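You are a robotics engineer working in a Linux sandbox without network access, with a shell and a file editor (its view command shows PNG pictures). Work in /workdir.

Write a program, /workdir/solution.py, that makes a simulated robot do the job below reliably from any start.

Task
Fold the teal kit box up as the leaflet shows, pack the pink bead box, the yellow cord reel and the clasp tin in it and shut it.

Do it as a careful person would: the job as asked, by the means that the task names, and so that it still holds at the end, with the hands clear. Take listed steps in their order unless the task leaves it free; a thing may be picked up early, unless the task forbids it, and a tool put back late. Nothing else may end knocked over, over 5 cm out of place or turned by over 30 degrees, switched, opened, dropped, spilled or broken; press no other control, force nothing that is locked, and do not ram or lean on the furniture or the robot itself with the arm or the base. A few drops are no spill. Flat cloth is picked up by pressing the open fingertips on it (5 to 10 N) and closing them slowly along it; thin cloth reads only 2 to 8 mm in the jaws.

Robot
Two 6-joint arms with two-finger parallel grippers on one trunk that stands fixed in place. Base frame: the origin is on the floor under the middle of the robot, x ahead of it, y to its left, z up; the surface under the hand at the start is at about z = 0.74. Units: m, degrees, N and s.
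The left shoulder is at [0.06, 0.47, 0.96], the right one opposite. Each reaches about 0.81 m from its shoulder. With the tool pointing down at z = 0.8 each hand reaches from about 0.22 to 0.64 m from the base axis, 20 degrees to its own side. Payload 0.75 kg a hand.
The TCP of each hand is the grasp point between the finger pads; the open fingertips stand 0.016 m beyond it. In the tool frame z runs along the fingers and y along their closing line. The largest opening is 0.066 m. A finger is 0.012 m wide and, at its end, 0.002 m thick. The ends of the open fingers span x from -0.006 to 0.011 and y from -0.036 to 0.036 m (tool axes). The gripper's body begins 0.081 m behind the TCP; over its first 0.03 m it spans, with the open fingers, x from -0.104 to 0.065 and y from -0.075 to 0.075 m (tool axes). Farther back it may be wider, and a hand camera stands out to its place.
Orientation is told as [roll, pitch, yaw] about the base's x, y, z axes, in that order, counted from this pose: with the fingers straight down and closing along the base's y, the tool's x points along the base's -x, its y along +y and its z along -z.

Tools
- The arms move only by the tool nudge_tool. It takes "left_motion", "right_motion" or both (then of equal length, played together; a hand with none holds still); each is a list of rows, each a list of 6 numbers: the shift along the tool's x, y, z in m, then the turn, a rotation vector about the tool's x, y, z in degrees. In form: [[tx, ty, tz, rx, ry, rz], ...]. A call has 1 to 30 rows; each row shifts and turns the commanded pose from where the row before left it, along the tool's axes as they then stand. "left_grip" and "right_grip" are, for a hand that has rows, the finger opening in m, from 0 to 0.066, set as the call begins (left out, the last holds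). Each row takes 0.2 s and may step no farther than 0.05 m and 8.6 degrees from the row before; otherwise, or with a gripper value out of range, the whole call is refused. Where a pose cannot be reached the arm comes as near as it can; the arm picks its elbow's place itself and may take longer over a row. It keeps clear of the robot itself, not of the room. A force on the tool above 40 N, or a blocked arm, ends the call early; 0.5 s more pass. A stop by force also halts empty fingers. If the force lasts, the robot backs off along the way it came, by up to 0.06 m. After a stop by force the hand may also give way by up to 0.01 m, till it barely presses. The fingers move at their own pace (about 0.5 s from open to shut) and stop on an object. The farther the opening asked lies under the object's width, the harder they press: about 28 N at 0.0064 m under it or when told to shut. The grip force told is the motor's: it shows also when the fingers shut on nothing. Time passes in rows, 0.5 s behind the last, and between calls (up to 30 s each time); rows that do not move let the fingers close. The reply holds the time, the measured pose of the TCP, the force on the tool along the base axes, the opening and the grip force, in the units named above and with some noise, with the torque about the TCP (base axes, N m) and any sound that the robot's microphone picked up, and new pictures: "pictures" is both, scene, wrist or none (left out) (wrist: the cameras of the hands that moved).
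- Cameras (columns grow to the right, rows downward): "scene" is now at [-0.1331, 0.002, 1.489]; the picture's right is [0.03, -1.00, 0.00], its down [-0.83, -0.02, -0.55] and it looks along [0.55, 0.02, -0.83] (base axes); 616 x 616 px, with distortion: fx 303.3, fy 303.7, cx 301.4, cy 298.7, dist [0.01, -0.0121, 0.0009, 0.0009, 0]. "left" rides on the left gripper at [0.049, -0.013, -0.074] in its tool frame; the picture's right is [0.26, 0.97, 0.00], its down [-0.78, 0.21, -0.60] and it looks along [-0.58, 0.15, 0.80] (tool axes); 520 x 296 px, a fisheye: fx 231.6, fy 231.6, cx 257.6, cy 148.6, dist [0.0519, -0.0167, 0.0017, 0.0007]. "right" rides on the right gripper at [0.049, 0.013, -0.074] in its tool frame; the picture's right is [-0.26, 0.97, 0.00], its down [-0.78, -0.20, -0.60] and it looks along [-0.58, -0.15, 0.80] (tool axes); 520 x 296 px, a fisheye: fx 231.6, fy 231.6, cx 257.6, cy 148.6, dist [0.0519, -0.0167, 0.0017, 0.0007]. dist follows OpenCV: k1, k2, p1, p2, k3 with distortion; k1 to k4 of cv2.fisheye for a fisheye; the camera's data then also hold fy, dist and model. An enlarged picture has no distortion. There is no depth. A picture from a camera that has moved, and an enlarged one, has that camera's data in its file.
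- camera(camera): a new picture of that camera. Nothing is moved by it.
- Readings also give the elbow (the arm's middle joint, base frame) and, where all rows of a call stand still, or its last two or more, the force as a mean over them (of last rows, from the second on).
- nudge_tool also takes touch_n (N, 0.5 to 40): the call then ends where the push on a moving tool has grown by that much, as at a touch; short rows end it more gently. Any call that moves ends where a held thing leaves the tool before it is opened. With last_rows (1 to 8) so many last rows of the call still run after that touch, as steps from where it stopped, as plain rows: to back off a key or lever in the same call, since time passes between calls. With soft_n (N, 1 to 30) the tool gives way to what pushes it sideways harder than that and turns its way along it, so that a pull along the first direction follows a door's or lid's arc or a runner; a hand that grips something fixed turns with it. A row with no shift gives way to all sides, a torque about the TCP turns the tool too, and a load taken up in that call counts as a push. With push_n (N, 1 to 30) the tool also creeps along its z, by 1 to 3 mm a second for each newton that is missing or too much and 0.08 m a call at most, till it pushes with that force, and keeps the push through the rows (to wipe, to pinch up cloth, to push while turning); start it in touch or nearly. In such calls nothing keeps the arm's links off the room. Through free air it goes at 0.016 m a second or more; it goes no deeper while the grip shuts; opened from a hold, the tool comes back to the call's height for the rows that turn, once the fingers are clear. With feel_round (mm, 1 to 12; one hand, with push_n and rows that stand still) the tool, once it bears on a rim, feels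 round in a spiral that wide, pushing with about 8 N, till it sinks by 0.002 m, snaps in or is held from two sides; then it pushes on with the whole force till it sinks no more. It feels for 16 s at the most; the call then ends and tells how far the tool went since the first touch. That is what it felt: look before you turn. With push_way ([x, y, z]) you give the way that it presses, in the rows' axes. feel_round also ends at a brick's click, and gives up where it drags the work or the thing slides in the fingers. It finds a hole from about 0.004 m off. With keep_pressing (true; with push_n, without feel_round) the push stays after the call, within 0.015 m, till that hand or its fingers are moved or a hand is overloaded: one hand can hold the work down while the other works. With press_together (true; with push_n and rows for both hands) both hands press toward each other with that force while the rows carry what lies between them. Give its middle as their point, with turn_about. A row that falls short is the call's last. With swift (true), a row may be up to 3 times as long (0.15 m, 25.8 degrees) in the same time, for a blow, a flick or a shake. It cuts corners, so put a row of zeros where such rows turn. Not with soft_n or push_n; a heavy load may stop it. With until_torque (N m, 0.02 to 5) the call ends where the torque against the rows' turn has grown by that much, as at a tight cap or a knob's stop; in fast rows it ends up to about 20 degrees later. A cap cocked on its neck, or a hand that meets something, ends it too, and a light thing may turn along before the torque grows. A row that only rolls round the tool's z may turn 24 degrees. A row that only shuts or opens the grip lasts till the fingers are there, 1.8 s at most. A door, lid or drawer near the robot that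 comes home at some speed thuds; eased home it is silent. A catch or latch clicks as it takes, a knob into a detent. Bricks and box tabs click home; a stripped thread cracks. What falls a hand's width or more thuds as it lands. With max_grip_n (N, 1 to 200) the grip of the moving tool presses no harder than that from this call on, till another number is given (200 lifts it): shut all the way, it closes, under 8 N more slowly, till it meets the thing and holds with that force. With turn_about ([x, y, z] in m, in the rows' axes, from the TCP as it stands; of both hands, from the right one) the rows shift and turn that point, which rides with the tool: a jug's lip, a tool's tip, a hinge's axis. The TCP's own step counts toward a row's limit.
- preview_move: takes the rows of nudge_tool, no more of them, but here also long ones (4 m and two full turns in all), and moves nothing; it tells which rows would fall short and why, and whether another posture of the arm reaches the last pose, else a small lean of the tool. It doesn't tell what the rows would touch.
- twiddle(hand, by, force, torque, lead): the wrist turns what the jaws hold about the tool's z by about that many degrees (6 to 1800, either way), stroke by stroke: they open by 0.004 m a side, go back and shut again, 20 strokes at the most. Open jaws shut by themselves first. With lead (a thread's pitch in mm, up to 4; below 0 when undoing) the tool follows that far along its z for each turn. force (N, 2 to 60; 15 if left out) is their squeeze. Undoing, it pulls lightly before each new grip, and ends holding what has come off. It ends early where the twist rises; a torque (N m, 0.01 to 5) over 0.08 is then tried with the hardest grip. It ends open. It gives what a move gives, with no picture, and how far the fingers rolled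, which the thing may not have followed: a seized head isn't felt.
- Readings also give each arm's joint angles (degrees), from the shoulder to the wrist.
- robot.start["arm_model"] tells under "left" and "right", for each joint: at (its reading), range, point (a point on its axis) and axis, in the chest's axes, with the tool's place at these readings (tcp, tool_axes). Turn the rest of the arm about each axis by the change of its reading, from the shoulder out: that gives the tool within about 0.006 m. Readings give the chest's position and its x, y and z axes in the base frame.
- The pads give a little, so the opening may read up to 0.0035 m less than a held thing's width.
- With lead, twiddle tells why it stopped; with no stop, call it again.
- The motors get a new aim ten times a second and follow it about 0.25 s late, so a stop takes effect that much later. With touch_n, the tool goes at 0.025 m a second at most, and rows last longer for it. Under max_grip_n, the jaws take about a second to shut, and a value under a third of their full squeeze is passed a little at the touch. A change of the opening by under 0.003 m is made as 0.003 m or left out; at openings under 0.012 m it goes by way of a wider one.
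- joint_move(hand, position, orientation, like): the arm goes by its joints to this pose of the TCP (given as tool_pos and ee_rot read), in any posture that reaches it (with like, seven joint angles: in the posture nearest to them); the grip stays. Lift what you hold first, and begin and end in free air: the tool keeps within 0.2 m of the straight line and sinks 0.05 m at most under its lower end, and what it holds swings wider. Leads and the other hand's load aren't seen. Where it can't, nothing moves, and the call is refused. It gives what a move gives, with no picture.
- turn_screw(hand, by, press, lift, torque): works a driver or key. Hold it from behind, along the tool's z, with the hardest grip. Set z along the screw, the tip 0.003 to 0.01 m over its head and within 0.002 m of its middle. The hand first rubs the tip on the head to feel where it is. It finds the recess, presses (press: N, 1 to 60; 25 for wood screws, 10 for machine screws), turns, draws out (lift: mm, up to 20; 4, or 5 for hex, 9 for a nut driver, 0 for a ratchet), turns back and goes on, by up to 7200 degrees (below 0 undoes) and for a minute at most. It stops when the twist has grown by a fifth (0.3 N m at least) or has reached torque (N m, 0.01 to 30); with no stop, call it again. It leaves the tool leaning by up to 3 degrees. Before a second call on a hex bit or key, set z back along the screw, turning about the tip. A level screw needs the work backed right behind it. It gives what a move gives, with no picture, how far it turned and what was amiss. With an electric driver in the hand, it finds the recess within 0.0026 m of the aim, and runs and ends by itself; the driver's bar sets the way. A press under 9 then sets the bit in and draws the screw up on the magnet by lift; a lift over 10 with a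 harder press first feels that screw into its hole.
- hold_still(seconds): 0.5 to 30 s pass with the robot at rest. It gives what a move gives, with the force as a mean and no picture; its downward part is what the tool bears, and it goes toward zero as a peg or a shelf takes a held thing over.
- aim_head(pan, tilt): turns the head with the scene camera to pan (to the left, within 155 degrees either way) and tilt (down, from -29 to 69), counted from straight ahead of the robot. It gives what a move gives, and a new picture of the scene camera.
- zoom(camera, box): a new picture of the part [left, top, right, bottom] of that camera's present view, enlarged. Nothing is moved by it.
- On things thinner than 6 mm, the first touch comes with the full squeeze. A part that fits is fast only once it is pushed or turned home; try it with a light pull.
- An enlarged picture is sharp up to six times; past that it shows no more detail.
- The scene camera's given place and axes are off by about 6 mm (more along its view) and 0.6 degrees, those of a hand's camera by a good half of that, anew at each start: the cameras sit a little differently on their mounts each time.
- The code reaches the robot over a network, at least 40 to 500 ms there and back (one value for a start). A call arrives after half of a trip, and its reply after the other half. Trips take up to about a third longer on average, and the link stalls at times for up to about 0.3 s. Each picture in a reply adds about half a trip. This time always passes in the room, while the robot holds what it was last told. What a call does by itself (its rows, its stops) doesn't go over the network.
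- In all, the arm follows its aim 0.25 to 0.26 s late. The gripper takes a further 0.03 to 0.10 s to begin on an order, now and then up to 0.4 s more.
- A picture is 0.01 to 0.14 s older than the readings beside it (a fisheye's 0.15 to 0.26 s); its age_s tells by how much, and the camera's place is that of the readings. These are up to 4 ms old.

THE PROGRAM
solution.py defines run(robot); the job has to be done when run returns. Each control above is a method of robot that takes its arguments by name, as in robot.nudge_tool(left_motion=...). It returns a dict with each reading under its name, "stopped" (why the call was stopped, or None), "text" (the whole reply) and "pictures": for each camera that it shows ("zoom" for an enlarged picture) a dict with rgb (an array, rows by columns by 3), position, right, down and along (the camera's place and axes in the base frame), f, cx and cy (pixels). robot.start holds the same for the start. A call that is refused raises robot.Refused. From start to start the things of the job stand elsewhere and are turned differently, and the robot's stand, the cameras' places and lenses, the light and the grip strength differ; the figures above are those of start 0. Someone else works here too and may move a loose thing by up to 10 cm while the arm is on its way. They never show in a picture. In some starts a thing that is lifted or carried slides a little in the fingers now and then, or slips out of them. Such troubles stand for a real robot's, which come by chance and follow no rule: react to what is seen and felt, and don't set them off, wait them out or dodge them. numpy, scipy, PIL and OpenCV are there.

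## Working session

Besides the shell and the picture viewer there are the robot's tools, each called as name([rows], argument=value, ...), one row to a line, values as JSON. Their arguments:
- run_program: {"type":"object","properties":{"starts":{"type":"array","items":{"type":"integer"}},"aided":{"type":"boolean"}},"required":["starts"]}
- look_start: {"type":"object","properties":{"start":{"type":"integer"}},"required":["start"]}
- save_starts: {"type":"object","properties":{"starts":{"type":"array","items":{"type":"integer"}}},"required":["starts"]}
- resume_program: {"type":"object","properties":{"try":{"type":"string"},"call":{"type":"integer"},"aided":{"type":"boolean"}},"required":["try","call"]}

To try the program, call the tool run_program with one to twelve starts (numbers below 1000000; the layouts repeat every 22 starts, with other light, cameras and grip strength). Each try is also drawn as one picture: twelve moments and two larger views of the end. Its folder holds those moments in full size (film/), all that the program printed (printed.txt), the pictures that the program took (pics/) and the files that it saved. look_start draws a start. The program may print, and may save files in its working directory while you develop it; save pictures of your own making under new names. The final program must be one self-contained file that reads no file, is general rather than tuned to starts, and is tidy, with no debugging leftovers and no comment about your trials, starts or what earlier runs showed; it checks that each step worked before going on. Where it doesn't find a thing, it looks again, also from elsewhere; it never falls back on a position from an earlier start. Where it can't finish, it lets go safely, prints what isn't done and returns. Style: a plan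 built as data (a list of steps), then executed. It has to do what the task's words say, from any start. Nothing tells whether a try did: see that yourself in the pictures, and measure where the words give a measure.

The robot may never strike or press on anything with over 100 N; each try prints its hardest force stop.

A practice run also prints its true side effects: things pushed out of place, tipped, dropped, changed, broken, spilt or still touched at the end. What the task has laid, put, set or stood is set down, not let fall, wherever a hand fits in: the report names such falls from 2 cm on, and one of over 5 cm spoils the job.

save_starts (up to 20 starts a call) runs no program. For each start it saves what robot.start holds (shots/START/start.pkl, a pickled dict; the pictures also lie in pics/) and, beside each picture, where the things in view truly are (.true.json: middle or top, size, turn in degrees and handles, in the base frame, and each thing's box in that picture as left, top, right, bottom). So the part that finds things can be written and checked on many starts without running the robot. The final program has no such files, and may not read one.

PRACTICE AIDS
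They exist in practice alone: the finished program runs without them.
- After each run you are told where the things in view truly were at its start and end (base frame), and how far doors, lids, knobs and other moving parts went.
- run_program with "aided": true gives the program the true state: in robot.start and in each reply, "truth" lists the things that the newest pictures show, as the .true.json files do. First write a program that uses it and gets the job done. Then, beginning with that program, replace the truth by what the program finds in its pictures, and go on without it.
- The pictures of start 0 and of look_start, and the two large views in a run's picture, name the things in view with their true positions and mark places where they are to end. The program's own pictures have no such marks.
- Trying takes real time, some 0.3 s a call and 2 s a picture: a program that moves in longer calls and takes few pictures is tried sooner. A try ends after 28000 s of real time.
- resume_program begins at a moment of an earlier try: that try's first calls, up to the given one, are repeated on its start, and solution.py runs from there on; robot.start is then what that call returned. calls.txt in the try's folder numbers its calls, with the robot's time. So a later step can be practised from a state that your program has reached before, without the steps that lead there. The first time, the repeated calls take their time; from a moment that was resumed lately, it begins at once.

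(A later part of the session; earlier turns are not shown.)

```bash
cd /workdir && cat dev3/p5_job.py
```

```text
LEAFLET_LEAN = 18.0
ASIDE = 90.0, 52.0  # the floor's distance toward the front wall's arm, before and after the front ears are in
DRAG_SPOTS = (15, -245), (70, -180), (120, -120), (180, -60)  # where along the box two fingers may press to slide it
HAND_POINTS = np.array([[4, -33, 16], [4, 33, 16], [-40, -78, -74], [-40, 78, -74], [25, -78, -74], [25, 78, -74],
                        [65, 0, -72], [-105, -25, -99], [-105, 25, -99], [-105, 0, -144], [0, 0, -230]], float)


def strain(arm, poses):
    """How awkward a run of poses is for an arm; infinite where it cannot be done."""
    try:
        joints = np.array([arm.solve(pose) for pose in poses])
    except Trouble:
        return np.inf
    roll = joints[:, 5]
    return abs(roll).max() + 5 * max(0, 25 - joints[:, 4].min()) + 300 * (abs(np.diff(roll)) > 150).any()


def raised(arm, pose, height):
    """A pose with its fingertips lifted to a height, drawn toward the shoulder as far as the reach demands."""
    lift = max(0, TABLE + height - min((pose[0] + pose[1] @ [TIP_X, side, TIP_Z])[2] for side in (-33, 33)))
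    for back in (0, 15, 30, 60, 100):
        above = pose[0] + lift * UP + back * unit((arm.shoulder - pose[0]) * [1, 1, 0]), pose[1]
        if strain(arm, [above]) < np.inf:
            return above
    raise Trouble(f"the {arm.name} arm cannot reach over its work")


class Job:
    """What is known of the work, and the moves that all steps share."""

    def __init__(self, robot):
        self.rig = Rig(robot)
        self.eyes = Eyes(self.rig)
        self.arms = list(self.rig.arms.values())
        self.box = Box(np.zeros(len(NAMES) + 2))
        self.near, self.foot, self.ends = None, np.inf, (0, 0)
        self.front_arm, self.back_arm = self.arms
        self.items, self.laden = {}, None

    def headroom(self):
        return max(125, np.vstack(self.box.outlines())[:, 2].max() - TABLE + 30)

    def room(self, pose):
        """How far a hand in this pose keeps from the leaflet."""
        x, y, z = (pose[0] + HAND_POINTS @ pose[1].T).T
        ahead = self.foot + (z - TABLE) * sin(LEAFLET_LEAN) / cos(LEAFLET_LEAN) - x
        return np.max([ahead, self.ends[0] - y, y - self.ends[1]], 0).min()

    def rise(self, arm):
        now = arm.pose(arm.goal)
        above = raised(arm, now, self.headroom())
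        if above[0][2] > now[0][2] + 8:
            self.rig.move(arm, [above], step=25, rest=0)

    def hover(self, arm, pose):
        self.rise(arm)
        self.rig.travel(arm, raised(arm, pose, self.headroom()))

    def approach(self, arm, pose, grip):
        self.hover(arm, pose)
        self.rig.settle(arm, pose, grip=grip, max_grip_n=200)

    def park(self, *arms):
        for arm in arms:
            aside = np.array([330, -470 * arm.sign, 1000])
            if np.linalg.norm(arm.pose()[0] - aside) > 30:
                self.rise(arm)
                self.rig.travel(arm, (aside, DOWN_POSE))

    def let_go(self):
        """Sets down what is carried, opens both hands and takes them out of the work."""
        if self.laden:
            arm, self.laden = self.laden, None
            place, axes = arm.pose(arm.goal)
            with contextlib.suppress(Trouble):
                self.rig.move(arm, [(place + (TABLE + 4 - arm.tip()[2]) * UP, axes)], step=8, touch_n=12)
        for arm in self.arms:
            with contextlib.suppress(Trouble):
                self.rig.forget(arm)
                self.rig.move(arm, [arm.pose()], rest=3, grip=arm.opening + 18, max_grip_n=200)
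        for arm in sorted(self.arms, key=lambda arm: -arm.tip()[2]):
            with contextlib.suppress(Trouble):
                self.park(arm)

    def lookouts(self):
        """Views of the table: from the head with the arms aside, then from each hand at several places."""
        self.park(*self.arms)
        yield self.eyes.table()
        for arm in self.arms:
            for x, y, heading in ((330, 400, 0), (480, 400, 0), (400, 220, 40), (340, 60, 60)):
                lookout = np.array([x, -y * arm.sign, 960]), rz(heading * arm.sign) @ DOWN_POSE
                if self.room(lookout) > 40:
                    self.rig.travel(arm, lookout)
                    yield self.eyes.wrist(arm)
            self.park(arm)

    def find_box(self, doubt=48, foldings=({},)):
        for view in self.lookouts():
            with contextlib.suppress(Trouble):
                self.box, closer = self.eyes.find_box(self.box, view, doubt, foldings)
                return closer
        raise Trouble("the box is nowhere to be seen")

    def notice(self, view, *names):
        """Notes where a view shows these things; returns those that it does not show."""
        found = find_items(view)
        self.items.update({name: found[name] for name in names if name in found})
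        return [name for name in names if name not in found]

    def find_items(self, *names):
        for view in self.lookouts():
            names = self.notice(view, *names)
            if not names:
                return
        raise Trouble(f"the {names[0]} is nowhere to be seen")

    def look(self, moved=None, arm=None):
        self.box = self.eyes.track(self.box, moved or {}, arm)

    def home(self, end=0, aside=None):
        """The place and turn in which the box is best worked on: at its far (1) or near (-1) end, or between."""
        low, high = max(384 + 7 * min(self.rig.squeezes, 3), self.near + 98), self.foot - 166
        x = np.clip(390, low, high) if low < high else (high + low - end * (low - high)) / 2
        aside = aside or ASIDE[int(min(self.box[f"{side} front ear"] for side in ENDS.values()) > 70)]
        side = -self.front_arm.sign
        return np.array([x, aside * side, self.box.turn + (270 - 90 * side - self.box.turn) % 360 - 180])

    def press(self, arm, pose, force, grip=OPEN):
        self.approach(arm, (pose[0] + 10 * UP, pose[1]), grip)
        self.rig.move(arm, [pose], step=4, rest=0)
        self.rig.move(arm, [pose], force=-force * UP)

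    def hold(self, arm, y, lean):
        """Holds the box down with two open fingertips on its middle line, the hand leaning away from the floor."""
        outward = self.box.way(0, np.sign(y))
        axes = max((tool_axes(-outward * sin(lean) - UP * cos(lean), self.box.way(way, 0)) for way in (1, -1)),
                   key=lambda axes: axes[:, 0] @ outward)
        self.press(arm, tip_pose(self.box.at(0, y, THICK), axes), 18)

    def drag_path(self, arm, points):
        """The cost and the poses of leading a fingertip along these points, as upright as the reach allows."""
        options, outs = [], [unit((point - arm.shoulder) * [1, 1, 0]) for point in points]
        for lean in (8, 18, 28, 38):
            poses = [tip_pose(point, tool_axes(out * sin(lean) - UP * cos(lean), np.cross(UP, out)))
                     for point, out in zip(points, outs)]
            cramped = max(0, max(290 + 2 * lean, self.near + 40) - min(point[0] for point in points))
            options.append((strain(arm, poses + [(place + 60 * UP, axes) for place, axes in poses]) + lean + cramped, poses))
        return min(options, key=lambda option: option[0])

    def lay(self, end=0, slack=1.0):
        """Slides the box home, under a finger of each hand; tells whether it had to."""
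        for attempt in range(5):
            start, goal = self.box.state[:3], self.home(end)
            if (abs(goal - start) < slack * np.array([8, 10, 3]) * (1 + attempt / 2)).all():
                return attempt > 0
            count = min(28, 4 + int((abs(goal - start) / [7, 7, 1.5]).max()))
            boxes = [self.box.placed(*place) for place in np.linspace(start, goal, count)]
            options = [{arm: self.drag_path(arm, [box.at(0, y, THICK) for box in boxes])
                        for arm, y in zip((self.front_arm, self.back_arm), spots)}
                       for spots in DRAG_SPOTS[:1 if self.box["far side"] > 4 else None]]
            best = min(options, key=lambda option: sum(cost for cost, _ in option.values()))
            paths = {arm: path for arm, (_, path) in best.items()}
            self.park(self.back_arm)
            for arm, path in paths.items():
                self.press(arm, path[0], 12, 0)
            self.rig.slide(paths, 12)
            self.find_box()
        raise Trouble("the box does not slide into place")


def survey(job):
    job.park(*job.arms)
    job.near, job.foot, job.ends = table_bounds(job.eyes.table())
    scene = job.find_box(176)
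    job.front_arm, job.back_arm = sorted(job.arms, key=lambda arm: arm.sign * job.box.way(0, 1)[1])
    return scene


def viewpoints(job, arm, count):
    """Joint angles, as unlike each other as can be, at which a hand's camera sees much of the blank."""
    edge = job.box.carry(Box.blank.owner, Box.blank.points)[::12]
    joints = []
    for x, y, lean, spin in itertools.product((330, 390, 450), range(-60, 260, 60),
                                              ((0, 0), (32, 0), (-32, 0), (0, 32), (0, -32)), range(0, 360, 45)):
        pose = tip_pose(np.array([x, -y * arm.sign, TABLE + 95]), rx(lean[0]) @ ry(lean[1]) @ rz(spin) @ DOWN_POSE)
        if strain(arm, [pose]) > 150 or job.room(pose) < 70 or (pose[0] + HAND_POINTS @ pose[1].T)[:, 0].min() < 220:
            continue
        q, lens = arm.solve(pose), job.eyes.lenses[arm]
        camera = job.eyes.hand_camera(arm, q)
        seen = lens.holds(lens.pixels(edge, camera)) & (np.linalg.norm(edge - camera[0], axis=1) < 330)
        if q[1] < 58 and q[2] > 30 and q[4] > 22 and abs(q[3]) < 100 and seen.mean() > 0.4:
            joints.append(q)
    if not joints:
        raise Trouble(f"the {arm.name} hand cannot see the blank")
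    chosen = joints[:1]
    for _ in range(count - 1):
        gaps = np.linalg.norm((np.array(joints)[:, None] - chosen) * [2, 2, 1.5, 1, 1.2, 0.6], axis=2).min(1)
        chosen.append(joints[np.argmax(gaps)])
    return sorted(chosen, key=lambda q: q[5])


def calibrate(job):
    """Finds the blank, then measures the arms and cameras against it."""
    scene, shots = survey(job), []
    for arm in job.arms:
        for q in viewpoints(job, arm, 14):
            job.rig.travel(arm, arm.pose(q))
            shots.append((arm, arm.q, job.eyes.wrist(arm)))
        job.park(arm)
    before, _ = job.eyes.find_box(job.box, job.eyes.table(), 40)
    if (abs(before.state[:3] - job.box.state[:3]) > [3, 3, 1]).any():
        raise Trouble("the blank moved while it was being measured")
    job.box, fits = job.eyes.calibrate(job.box, scene, shots)
    if np.percentile(fits, 25) < 0.3:
        raise Trouble("the pictures of the blank do not agree")
    job.near, job.foot, job.ends = table_bounds(job.eyes.table())
```

```bash
cd /workdir && cat dev3/p6_fold.py
```

```text
class Plane:
    """Poses of a hand whose fingers close across a crease.

    Each is told by the inner fingertip's place (out from the crease, up from the table),
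    the hand's lean toward the box, and the opening."""

    def __init__(self, job, arm, origin, outward, leans):
        self.job, self.arm, self.origin, self.outward = job, arm, origin, outward
        self.flip = min((1, -1), key=lambda flip: strain(arm, [self.pose(0, 0, lean, 60, flip) for lean in leans]))

    def pose(self, out, up, lean, width=0.0, flip=None):
        flip = flip or self.flip
        axes = tool_axes(self.outward * sin(lean) - UP * cos(lean), -flip * self.outward)
        return tip_pose(self.origin + self.outward * out + UP * up, axes, flip * width / 2)

    def go(self, *points, **options):
        self.job.rig.move(self.arm, [self.pose(*point) for point in points], **options)

    def check(self, point, complaint):
        if self.arm.pose()[0][2] > self.pose(*point)[0][2] + 8:
            raise Trouble(complaint)


def along(*legs):
    """The end of a chain of (length, angle) legs that starts at a crease, out from it and up from the table."""
    return np.array([0, THICK / 2]) + sum(length * np.array([cos(angle), sin(angle)]) for length, angle in legs)


def on_inner_wall(wall, top, inner, reach, off=1.5):
    return along((WALL, wall), (TOP, wall + top), (reach, wall + top + inner), (off, wall + top + inner - 90))


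def on_lid(wall, lid, reach, off=1.5):
    return along((SIDE, wall), (reach, wall + lid), (off, wall + lid - 90))


def on_flap(lid, flap, reach, off):
    return along((SIDE, 90), (LID, 90 - lid), (reach, 90 - lid - flap), (off, 180 - lid - flap))


def planted_at(length, angle):
    """Where the inner fingertip stands so that the outer one just clears a panel's edge."""
    return np.clip(length * cos(angle) + 1.5 * sin(angle) + 5 - OPEN, -length, -4)


def stroke_legs(length, angle, start, lean, peak):
    """The legs of one stroke at a crease: (lean, opening) pairs, how far to squeeze past them, and how hard."""
    planted, depth = planted_at(length, angle), max(0, length * sin(angle) - 3)
    last_depth = min(depth, length + planted * sin(lean) - 2.5)

    def width(now):
        sunk = depth + (last_depth - depth) * now / lean
        rise = -planted * sin(now) + 1.5 * cos(now) + sunk
        return np.sqrt(max(length**2 - rise**2, 0)) - planted * cos(now) - 1.5 * sin(now) - 0.12 * sunk

    if angle < 31:
        leans = np.linspace(start, lean, int((lean - start) / (3.5 if angle < 18 else 4.7)) + 1)[1:]
        closing = [(start, opening) for opening in np.linspace(OPEN, width(0) - 2, 4)]
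        return [(closing + [(now, width(now) - 2) for now in leans], 5 if angle < 18 else 7, 7)]
    legs = [([(now, width(now)) for now in lean * np.linspace(first, last, 5)[1:]], 2, 10)
            for first, last in ((0, 0.4), (0.4, 0.75), (0.75, 1))]
    left = 180 - (peak if angle > 58 else 90 + lean)
    final = (1.5 - 1.5 * cos(left) - planted * sin(left)) / sin(lean + left)
    openings = np.linspace(width(lean), final, int(max(width(lean) - final, 0) / 11) + 2)
    return legs + [([(lean, (wide + narrow) / 2), (lean, narrow)], 1, 30 if angle > 58 else 12)
                   for wide, narrow in zip(openings, openings[1:])]


def stroke(job, plane, length, angle, start, lean, peak, homing):
    """One fingertip holds the card down while the other levers the panel over; the panel springs part way back."""
    arm, planted, push = plane.arm, planted_at(length, angle), 19 if angle < 31 else 17
    job.rig.settle(arm, plane.pose(planted, 10, start, OPEN), grip=OPEN)
    plane.go((planted, THICK, start, OPEN), step=3, rest=0)
    plane.go((planted, THICK, start, OPEN), force=-push * UP, rest=0)
    if np.linalg.norm(homing) > 6:
        homing = homing * min(1, 20 / np.linalg.norm(homing))
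        plane.origin = plane.origin + np.r_[homing, 0]
        job.box = job.box.placed(*(job.box.middle[:2] + homing), job.box.turn)
        plane.go((planted, THICK, start, OPEN), force=-push * UP, step=6, rest=0)
    for points, squeeze, hardest in stroke_legs(length, angle, start, lean, peak):
        down = -UP @ plane.pose(0, 0, points[len(points) // 2][0])[1]
        plane.go(*[(planted, THICK, *point) for point in points], force=-push * UP, rest=0, push_n=push,
                 push_way=down.tolist(), grip=points[-1][1] - squeeze, max_grip_n=hardest)
        if arm.opening > points[-1][1] + 6:
            break
    light, first = push + 13 - max(13, arm.force[2]), min(OPEN, arm.opening + 4)
    for opening in np.linspace(first, OPEN, int((73 - first) / 9) + 1):
        plane.go((planted, THICK, lean, opening), force=-light * UP, grip=opening, rest=0)
        light -= 0.6 * np.clip(arm.force[2] - 11, -3, 8)
    clear = max(25, length * sin(min(90, angle + 30)) + 15)
    plane.go((planted, 12, lean, OPEN), (planted, clear, lean, OPEN), grip=OPEN, rest=0)


def crease(job, panel, role, place, length, enough, peak=160, first_lean=23):
    """Bends a panel, stroke by stroke, till it rests at `enough` degrees or more."""
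    arm, outward = getattr(job, role), PANELS[panel][2]
    tilts = itertools.cycle((-3, -3.6, -2.4, -4.3, -1.7, -5))
    job.park(*(other for other in job.arms if other is not arm))
    job.look({panel: (0, 100)})

    def plane():
        return Plane(job, arm, job.box.at(*place, 0), job.box.way(*outward), (0, 20, 45))

    def look_from_above(highest):
        job.rig.travel(arm, plane().pose(planted_at(length, job.box[panel]), 75, 0, OPEN))
        job.look({panel: (0, min(highest, 100))}, arm)

    for count in range(12):
        if job.box[panel] >= enough:
            return
        if job.box[panel] > enough - 4:
            enough -= 1
        if job.lay(outward[0], 2.5 if count else 1) or not count:
            job.hover(arm, plane().pose(planted_at(length, job.box[panel]), 75, 0, OPEN))
            look_from_above(job.box[panel] + 10)
        angle = max(job.box[panel], 0)
        lean = first_lean if angle < 3 else 42 if angle <= 58 else 38
        homing = (job.home(outward[0]) - job.box.state[:3])[:2] * (angle >= 4.5)
        stroke(job, plane(), length, angle, next(tilts) if angle < 4.5 else 0, lean, peak, homing)
        look_from_above(angle + 55)
    raise Trouble(f"the {panel} springs back to {job.box[panel]:.0f} degrees")


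def press_side(job, arm, peak):
    """Pushes the far side over with a closed finger, well toward the floor, and lets it come back."""
    box = job.box
    axes = min((tool_axes(-UP, box.way(flip, 0)) for flip in (1, -1)), key=lambda axes: axes[:, 0] @ box.way(0, 1))

    def pose(angle, off=2.0):
        out, up = along((44, angle), (off, angle - 90))
        return tip_pose(box.at(HALF + out, 55, up), axes)

    onward = box.way(-sin(peak), 0, cos(peak))
    job.approach(arm, pose(box["far side"], 18), 0)
    job.rig.move(arm, [pose(angle) for angle in np.linspace(box["far side"], peak, 7)], step=8, rest=0)
    for push in range(3, 28, 3):
        job.rig.move(arm, [pose(peak)], force=push * onward)
        if (pose(peak)[0] - arm.pose()[0]) @ onward < 0.7:
            break
    job.rig.move(arm, [pose(angle, off) for angle, off in ((145, 2), (130, 4), (110, 8), (90, 14), (85, 20))], step=10)
    job.rise(arm)


def set_far_side(job):
    """Over-bends the far side till it stands upright by itself, so that its ear will lie low under the wall's top."""
    job.look({"far side": (30, 100)})
    job.lay(1, 1.5)
    job.park(job.front_arm)
    job.hold(job.back_arm, -110, 25)
    job.look()
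    for peak in (152.5, 155, 158):
        if job.box["far side"] < 87:
            press_side(job, job.front_arm, peak)
            job.box = job.box.folded({"far front ear": -18, "far back ear": -18})
            job.look({"far side": (60, 100)}, job.front_arm)
    job.park(*job.arms)
    job.look({"far back ear": (-45, 0)})
    if job.box["far side"] < 82:
        raise Trouble("the far side does not stay up")


def fold_ear(job, arm, ear):
    """Sweeps an ear round, low down, then squeezes it flat against its side so that it stays in."""
    box, (side, _, (_, end), _) = job.box, PANELS[ear]
    way, slope = PANELS[side][2][0], box[side]
    high = 51 * sin(slope) - 12.5
    root, inset = HALF + (high - 1.5) * cos(slope) / sin(slope), (high - 14) * cos(slope) / sin(slope)

    def flipped(flip, inward, outward, up, width, yaw=0):
        frame = box.axes @ rz(-way * end * yaw)
        axes = tool_axes(frame @ [0, -end * sin(30), -cos(30)], frame @ [-way * flip, 0, 0])
        return tip_pose(box.at(way * (root - inward), end * (83.2 + outward), up), axes, flip * width / 2)

    best = min((1, -1), key=lambda flip: strain(arm, [flipped(flip, 0, 38, high, 66), flipped(flip, 38, -38, high, 66)]))
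    pose = functools.partial(flipped, best)

    def low(angle, behind=0):
        behind += np.interp(angle, [0, 50, 90], [1, 6, 7])
        reach, yaw = np.interp(angle, [0, 90], [47, 38]), np.interp(angle, [30, 90], [0, 20])
        return pose(reach * sin(angle) - behind * cos(angle) + 30 * cos(yaw) + inset,
                    reach * cos(angle) + behind * sin(angle) + 30 * sin(yaw), 14, 30, yaw)

    def upper(angle, behind):
        return pose(38 * sin(angle) - behind * cos(angle), 38 * cos(angle) + behind * sin(angle), high, 54)

    first = min(box[ear], 80)
    job.approach(arm, low(first, 15 + inset), 30)
    job.rig.move(arm, [low(angle) for angle in np.linspace(first, 100, 6)], step=9, rest=0)
    job.rig.move(arm, [pose(50, 11, high - 12, 30, 14), pose(40, 8, high, 30)], step=9, rest=0)
    job.rig.move(arm, [upper(90, 7), upper(90, 7), upper(105, 6), upper(120, 5)], step=8, grip=54, rest=0)
    for width, outward in ((40, -20), (26, -30), (15, -36)):
        job.rig.move(arm, [pose(width - 1.5, outward, high, width)], grip=width, step=6)
    for width, outward in ((28, -27), (41, -14), (54, 4)):
        job.rig.move(arm, [pose(width - 1.5, outward, high, width)], grip=width, step=8, rest=0)
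    job.rig.move(arm, [pose(46, 8, high, 54), pose(46, 8, 100, 54)])


def fold_ears(job, end, role, holder, y, lean):
    arm, ears = getattr(job, role), [f"{side} {end} ear" for side in ENDS.values()]
    for ear in ears:
        job.look({ear: (-45, 100)})
    job.lay(1, 1.5)
    job.park(arm)
    job.hold(getattr(job, holder), y, lean)
    job.look()
    for ear in ears * 2:
        if job.box[ear] < 78:
            fold_ear(job, arm, ear)
            job.look({ear: (-24, 100), PANELS[ear][0]: (75, 90)}, arm)
    job.park(arm, getattr(job, holder))
    if min(job.box[ear] for ear in ears) < 78:
        raise Trouble(f"a {end} ear does not stay in")


def brace(job, arm):
    """Grips the near side and holds it upright, as a stop for the front wall."""
    box = job.box
    axes = max((tool_axes(box.way(0, sin(25), -cos(25)), box.way(way, 0)) for way in (1, -1)),
               key=lambda axes: axes[:, 0] @ box.way(0, 1))
    slope = box["near side"]
    leaning, upright = (tip_pose(box.at(-x, -42, 36), axes) for x in (HALF + 36 * cos(slope) / sin(slope), HALF - 3))
    job.approach(arm, leaning, 30)
    job.rig.move(arm, [leaning] * 3, grip=0)
    job.rig.move(arm, [leaning], force=-14 * UP, rest=0)
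    job.rig.move(arm, [upright], step=4, force=-14 * UP)
    job.look({"near side": (84, 96)})


def front_plane(job):
    return Plane(job, job.front_arm, job.box.at(0, HALF, 0), job.box.way(0, 1), (0, -20, -38))


def lift_front(job):
    """Swings the front wall up from under the inner wall's edge, and lets it spring back half way."""
    plane = front_plane(job)
    up = (12, 8, 14), (22, 13, 24), (36, 16, 28), (50, 19, 31), (64, 21, 33), (77, 23, 35), (89, 25, 37)
    back = (76, 20, 32), (62, 15, 25), (48, 10, 18), (36, 4, 10)
    job.approach(plane.arm, plane.pose(122, 14, -38), 0)
    plane.go((120, 4, -38), step=4)
    plane.go((107, 5, -38), *[(*on_inner_wall(*angles, 43), -38) for angles in up], step=9)
    plane.go(*[(*on_inner_wall(*angles, 43), -38) for angles in back], step=12)
    job.box = job.box.folded({"wall top": 8})
    job.look({"front wall": (0, 60), "inner wall": (9, 24)}, plane.arm)
    if job.box["front wall"] < 30:
        raise Trouble("the front wall did not come up")


def lock_front(job):
    """Stands the front wall up, rolls the inner wall over the ears and pushes its tabs home; tells whether they clicked."""
    plane, now = front_plane(job), [job.box[name] for name in ("front wall", "wall top", "inner wall")]
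    ready = plane.pose(*on_inner_wall(*now, 11, 22), -38, 30)
    if np.linalg.norm(plane.arm.pose()[0] - ready[0]) > 80:
        job.hover(plane.arm, ready)
    job.rig.settle(plane.arm, ready, grip=30)
    standing = [np.maximum(now, angles) for angles in (now, (60, 13, 18), (75, 15, 19), (91, 22, 24))]
    plane.go(*[(*on_inner_wall(*angles, 11), -38, 30) for angles in standing], step=7)
    for top, inner, reach in ((45, 28, 11), (70, 30, 12), (88, 34, 14)):
        angles = np.maximum(now, (91, top, inner))
        push = 8 * (UP * cos(angles.sum()) - plane.outward * sin(angles.sum()))
        plane.go((*on_inner_wall(*angles, reach), -38, 30), step=3, force=push)
    for top, inner, reach, lean, outer in ((80, 48, 24, -22, 8), (84, 52, 34, -6, 4), (88, 54, 42, 10, 5)):
        out, up = on_inner_wall(90, top, inner, reach)
        width = (outer - out) / cos(lean)
        plane.go((out, up, lean, width), grip=width, step=4, turn=4)
    for width in (30, 23, 17, 11):
        plane.go((4 - width * cos(10), 18 - width * sin(10), 10, width), grip=width, step=3)
    clicks = job.rig.clicks
    plane.go(*[(-7, 16, 10, 11)] * 3, grip=0)
    plane.go(*[(-9, 16, -3, 11)] * 3, grip=0, turn=3)
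    plane.go(*[(-9, 12, -3, 11)] * 3, force=-20 * UP, grip=0, max_grip_n=10)
    plane.go(*[(-14, 16, 0, 21)] * 2, grip=21)
    plane.go((-36, 14, 0, OPEN), (-36, 100, 0, OPEN), grip=OPEN)
    return job.rig.clicks > clicks


def roll_front(job):
    if job.box["inner wall"] < 80:
        job.lay(0, 1.5)
        job.park(job.front_arm)
        brace(job, job.back_arm)
        if job.box["front wall"] < 30:
            lift_front(job)
        lock_front(job)
        job.rig.move(job.back_arm, [job.back_arm.pose(job.back_arm.goal)] * 3, grip=25, force=-8 * UP)
        job.park(*job.arms)
    upright = {f"{end} {part}": 90 for end in ENDS.values() for part in ("side", "front ear")}
    job.box = job.box.folded({**upright, "wall top": 83, "inner wall": 96})
    job.look({"front wall": (39, 93)})
    if job.box["front wall"] < 82:
        job.box = job.box.folded({"wall top": 52, "inner wall": 40})
        job.look({"far side": (75, 90), "near side": (75, 90)})
        job.look({"front wall": (30, 75), "inner wall": (9, 70)})
        raise Trouble("the inner wall's tabs did not take")


def lid_plane(job):
    return Plane(job, job.back_arm, job.box.at(0, -HALF, 0), job.box.way(0, -1), (0, -20, -48))


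def lift_by_wing(job):
    """Lifts the lid by its near wing till the back wall's crease leaves room for a finger under it."""
    arm, box = job.back_arm, job.box
    origin, outward = box.at(-82 - 26 * cos(box["near wing"]), -HALF, 0), box.way(0, -1)

    def flipped(flip, angle, up=0):
        out, high = on_lid(0.9 * angle, 0.1 * angle, 64, -26)
        lean = 0.4 * angle - 10
        axes = tool_axes(outward * sin(lean) - UP * cos(lean), box.way(flip, 0))
        return tip_pose(origin + outward * out + UP * (high + up), axes)

    pose = functools.partial(flipped, min((1, -1), key=lambda flip: strain(arm, [flipped(flip, 0), flipped(flip, 50)])))
    job.approach(arm, pose(0), 26)
    job.rig.move(arm, [pose(0)] * 4, grip=0, max_grip_n=10)
    job.rig.move(arm, [pose(angle) for angle in (5, 10, 25, 30, 47, 52)], step=8)
    job.rig.move(arm, [pose(angle) for angle in (40, 30, 22)], step=10)
    job.rig.move(arm, [pose(22)] * 3, grip=26)
    job.rig.move(arm, [pose(22, 50)])
    job.look({"back wall": (0, 24)}, arm)


def sweep_reach(angle):
    return np.interp(angle, [20, 70, 102], [151, 146, 122])


def stand_lid_up(job, plane, width):
    """Goes under the lid with a finger and swings it up till the back wall stands."""
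    wall, lid = job.box["back wall"], job.box["lid"]
    job.approach(plane.arm, plane.pose(*on_lid(wall, lid, 188, 22), -48, width), width)
    plane.go((*on_lid(wall, lid, 152, 22), -48, width))
    bent = max(lid, 0) + 8
    plane.go(*[(*on_lid(angle, bent, sweep_reach(angle + bent)), -48, width) for angle in np.linspace(wall - 3, 92, 9)],
             step=15)


def raise_back(job):
    job.look({"back wall": (0, 45)})
    if job.box["back wall"] > 22:
        return
    job.lay(0, 2)
    job.park(job.back_arm)
    job.hold(job.front_arm, 10, 25)
    job.look()
    if job.box["back wall"] < 8:
        lift_by_wing(job)
    if job.box["back wall"] < 8:
        raise Trouble("the lid does not stay off the table")
    plane = lid_plane(job)
    stand_lid_up(job, plane, 0)
    plane.go(*[(*on_lid(angle, 0, sweep_reach(angle)), -48) for angle in (85, 75, 65, 55, 45, 35, 22)])
    plane.go((*on_lid(22, 0, 190), -48))
    job.box = job.box.folded({"back wall": 33})
    job.park(*job.arms)
    job.look({"back wall": (0, 45)})
    if job.box["back wall"] <= 22:
        raise Trouble("the back wall did not come up")


def find_lid(job):
    """Looks for the box with its lid shut, sprung back or never brought over; returns how far the lid is from level."""
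    loose = min(job.box["flap"], 72)
    job.find_box(16, [{"back wall": wall, "lid": lid, "flap": flap}
                      for wall, lid, flap in ((88, 92, 86), (80, 75, 86), (49, 40, loose), (30, 0, loose))])
    job.look({panel: (job.box[panel] - 15, min(job.box[panel] + 15, 92)) for panel in ("back wall", "lid")})
    return 180 - job.box["back wall"] - job.box["lid"]


def fork(angle):
    """One fingertip on the lid and the other behind the back wall."""
    out, up = on_lid(90, angle, 50)
    return out, up, -np.degrees(np.arccos((1 - out) / 62)), 62


def flap_plane(job):
    return Plane(job, job.front_arm, job.box.at(0, -HALF, 0), job.box.way(0, 1), (0, -20, -45))


def bring_lid_over(job):
    """With the box held by its front wall, swings the lid over till its wings are inside."""
    job.press(job.front_arm, front_plane(job).pose(-7, 55, -45), 16, 0)
    job.look()
    holder, back = front_plane(job), lid_plane(job)
    stand_lid_up(job, back, 62)
    back.go(*[(*on_lid(90, angle, 36 / sin(angle)), -48, 62) for angle in (20, 26, 34, 46)], step=8)
    for angle in (52, 57, 60):
        job.rig.settle(back.arm, back.pose(*fork(angle)), step=6)
    holder.go((4, 66, -45), (48, 70, -45), step=12)
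    job.box = job.box.folded({"back wall": 90, "lid": 60})
    job.look({"lid": (45, 72)})
    if job.box["lid"] < 52:
        raise Trouble("the lid does not come over")
    return back


def tuck_flap(job, back):
    """One hand lowers the lid and backs its hinge while the other steers the flap in behind the front wall."""
    front, lid, flap = flap_plane(job), job.box["lid"], job.box["flap"]
    lag = np.clip(60 - lid, -4, 4)
    front.go((*on_flap(lid, flap, 25, 20), -45))
    front.go(*[(*on_flap(lid, angle, 25, 3), -45) for angle in np.linspace(flap, 112, 4)], step=5, force=-3 * front.outward)
    for angle in np.linspace(lid, 79, 7)[1:]:
        back.go(fork(angle + lag), force=-3 * UP - 3 * back.outward)
        front.go((*on_flap(angle, 114, 25, 3), -45), step=5, force=-4 * front.outward - UP)
    job.rig.settle(back.arm, back.pose(*fork(83 + lag)), force=-5 * UP)
    front.go((186, 72, -45), (188, 114, -45), (148, 114, -45), (148, 92, -45), step=12)
    for height in (80, 66):
        front.go((148, height, -45), step=4, force=-2 * UP)
        front.check((148, height, -45), "the lid catches on a wall")
    out, up, lean, width = fork(79)
    back.go((out + 25, up + 26, lean, width), step=8)


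def shut(job):
    if find_lid(job) > 35:
        tuck_flap(job, bring_lid_over(job))
    else:
        job.approach(job.front_arm, flap_plane(job).pose(148, 125, -45), 0)
    front = flap_plane(job)
    for height in (66, 58, 53):
        front.go((148, height, -45), step=4, force=-3 * UP)
    front.check((148, 51, -45), "the lid does not go down")
    front.go((148, 75, -45), (225, 120, -45), step=12)
    job.park(job.back_arm)
    job.rig.take(job.rig.robot.hold_still(seconds=3))
    job.box = job.box.folded({"back wall": 88, "lid": 92, "flap": 86})
    job.look({"lid": (71, 96)}, job.front_arm)
    level = job.box["back wall"] + job.box["lid"] > 176
    job.park(job.front_arm)
    if not level or misfit(job.box, job.eyes.table()) > 0.02:
        raise Trouble("the lid does not stay shut")
```

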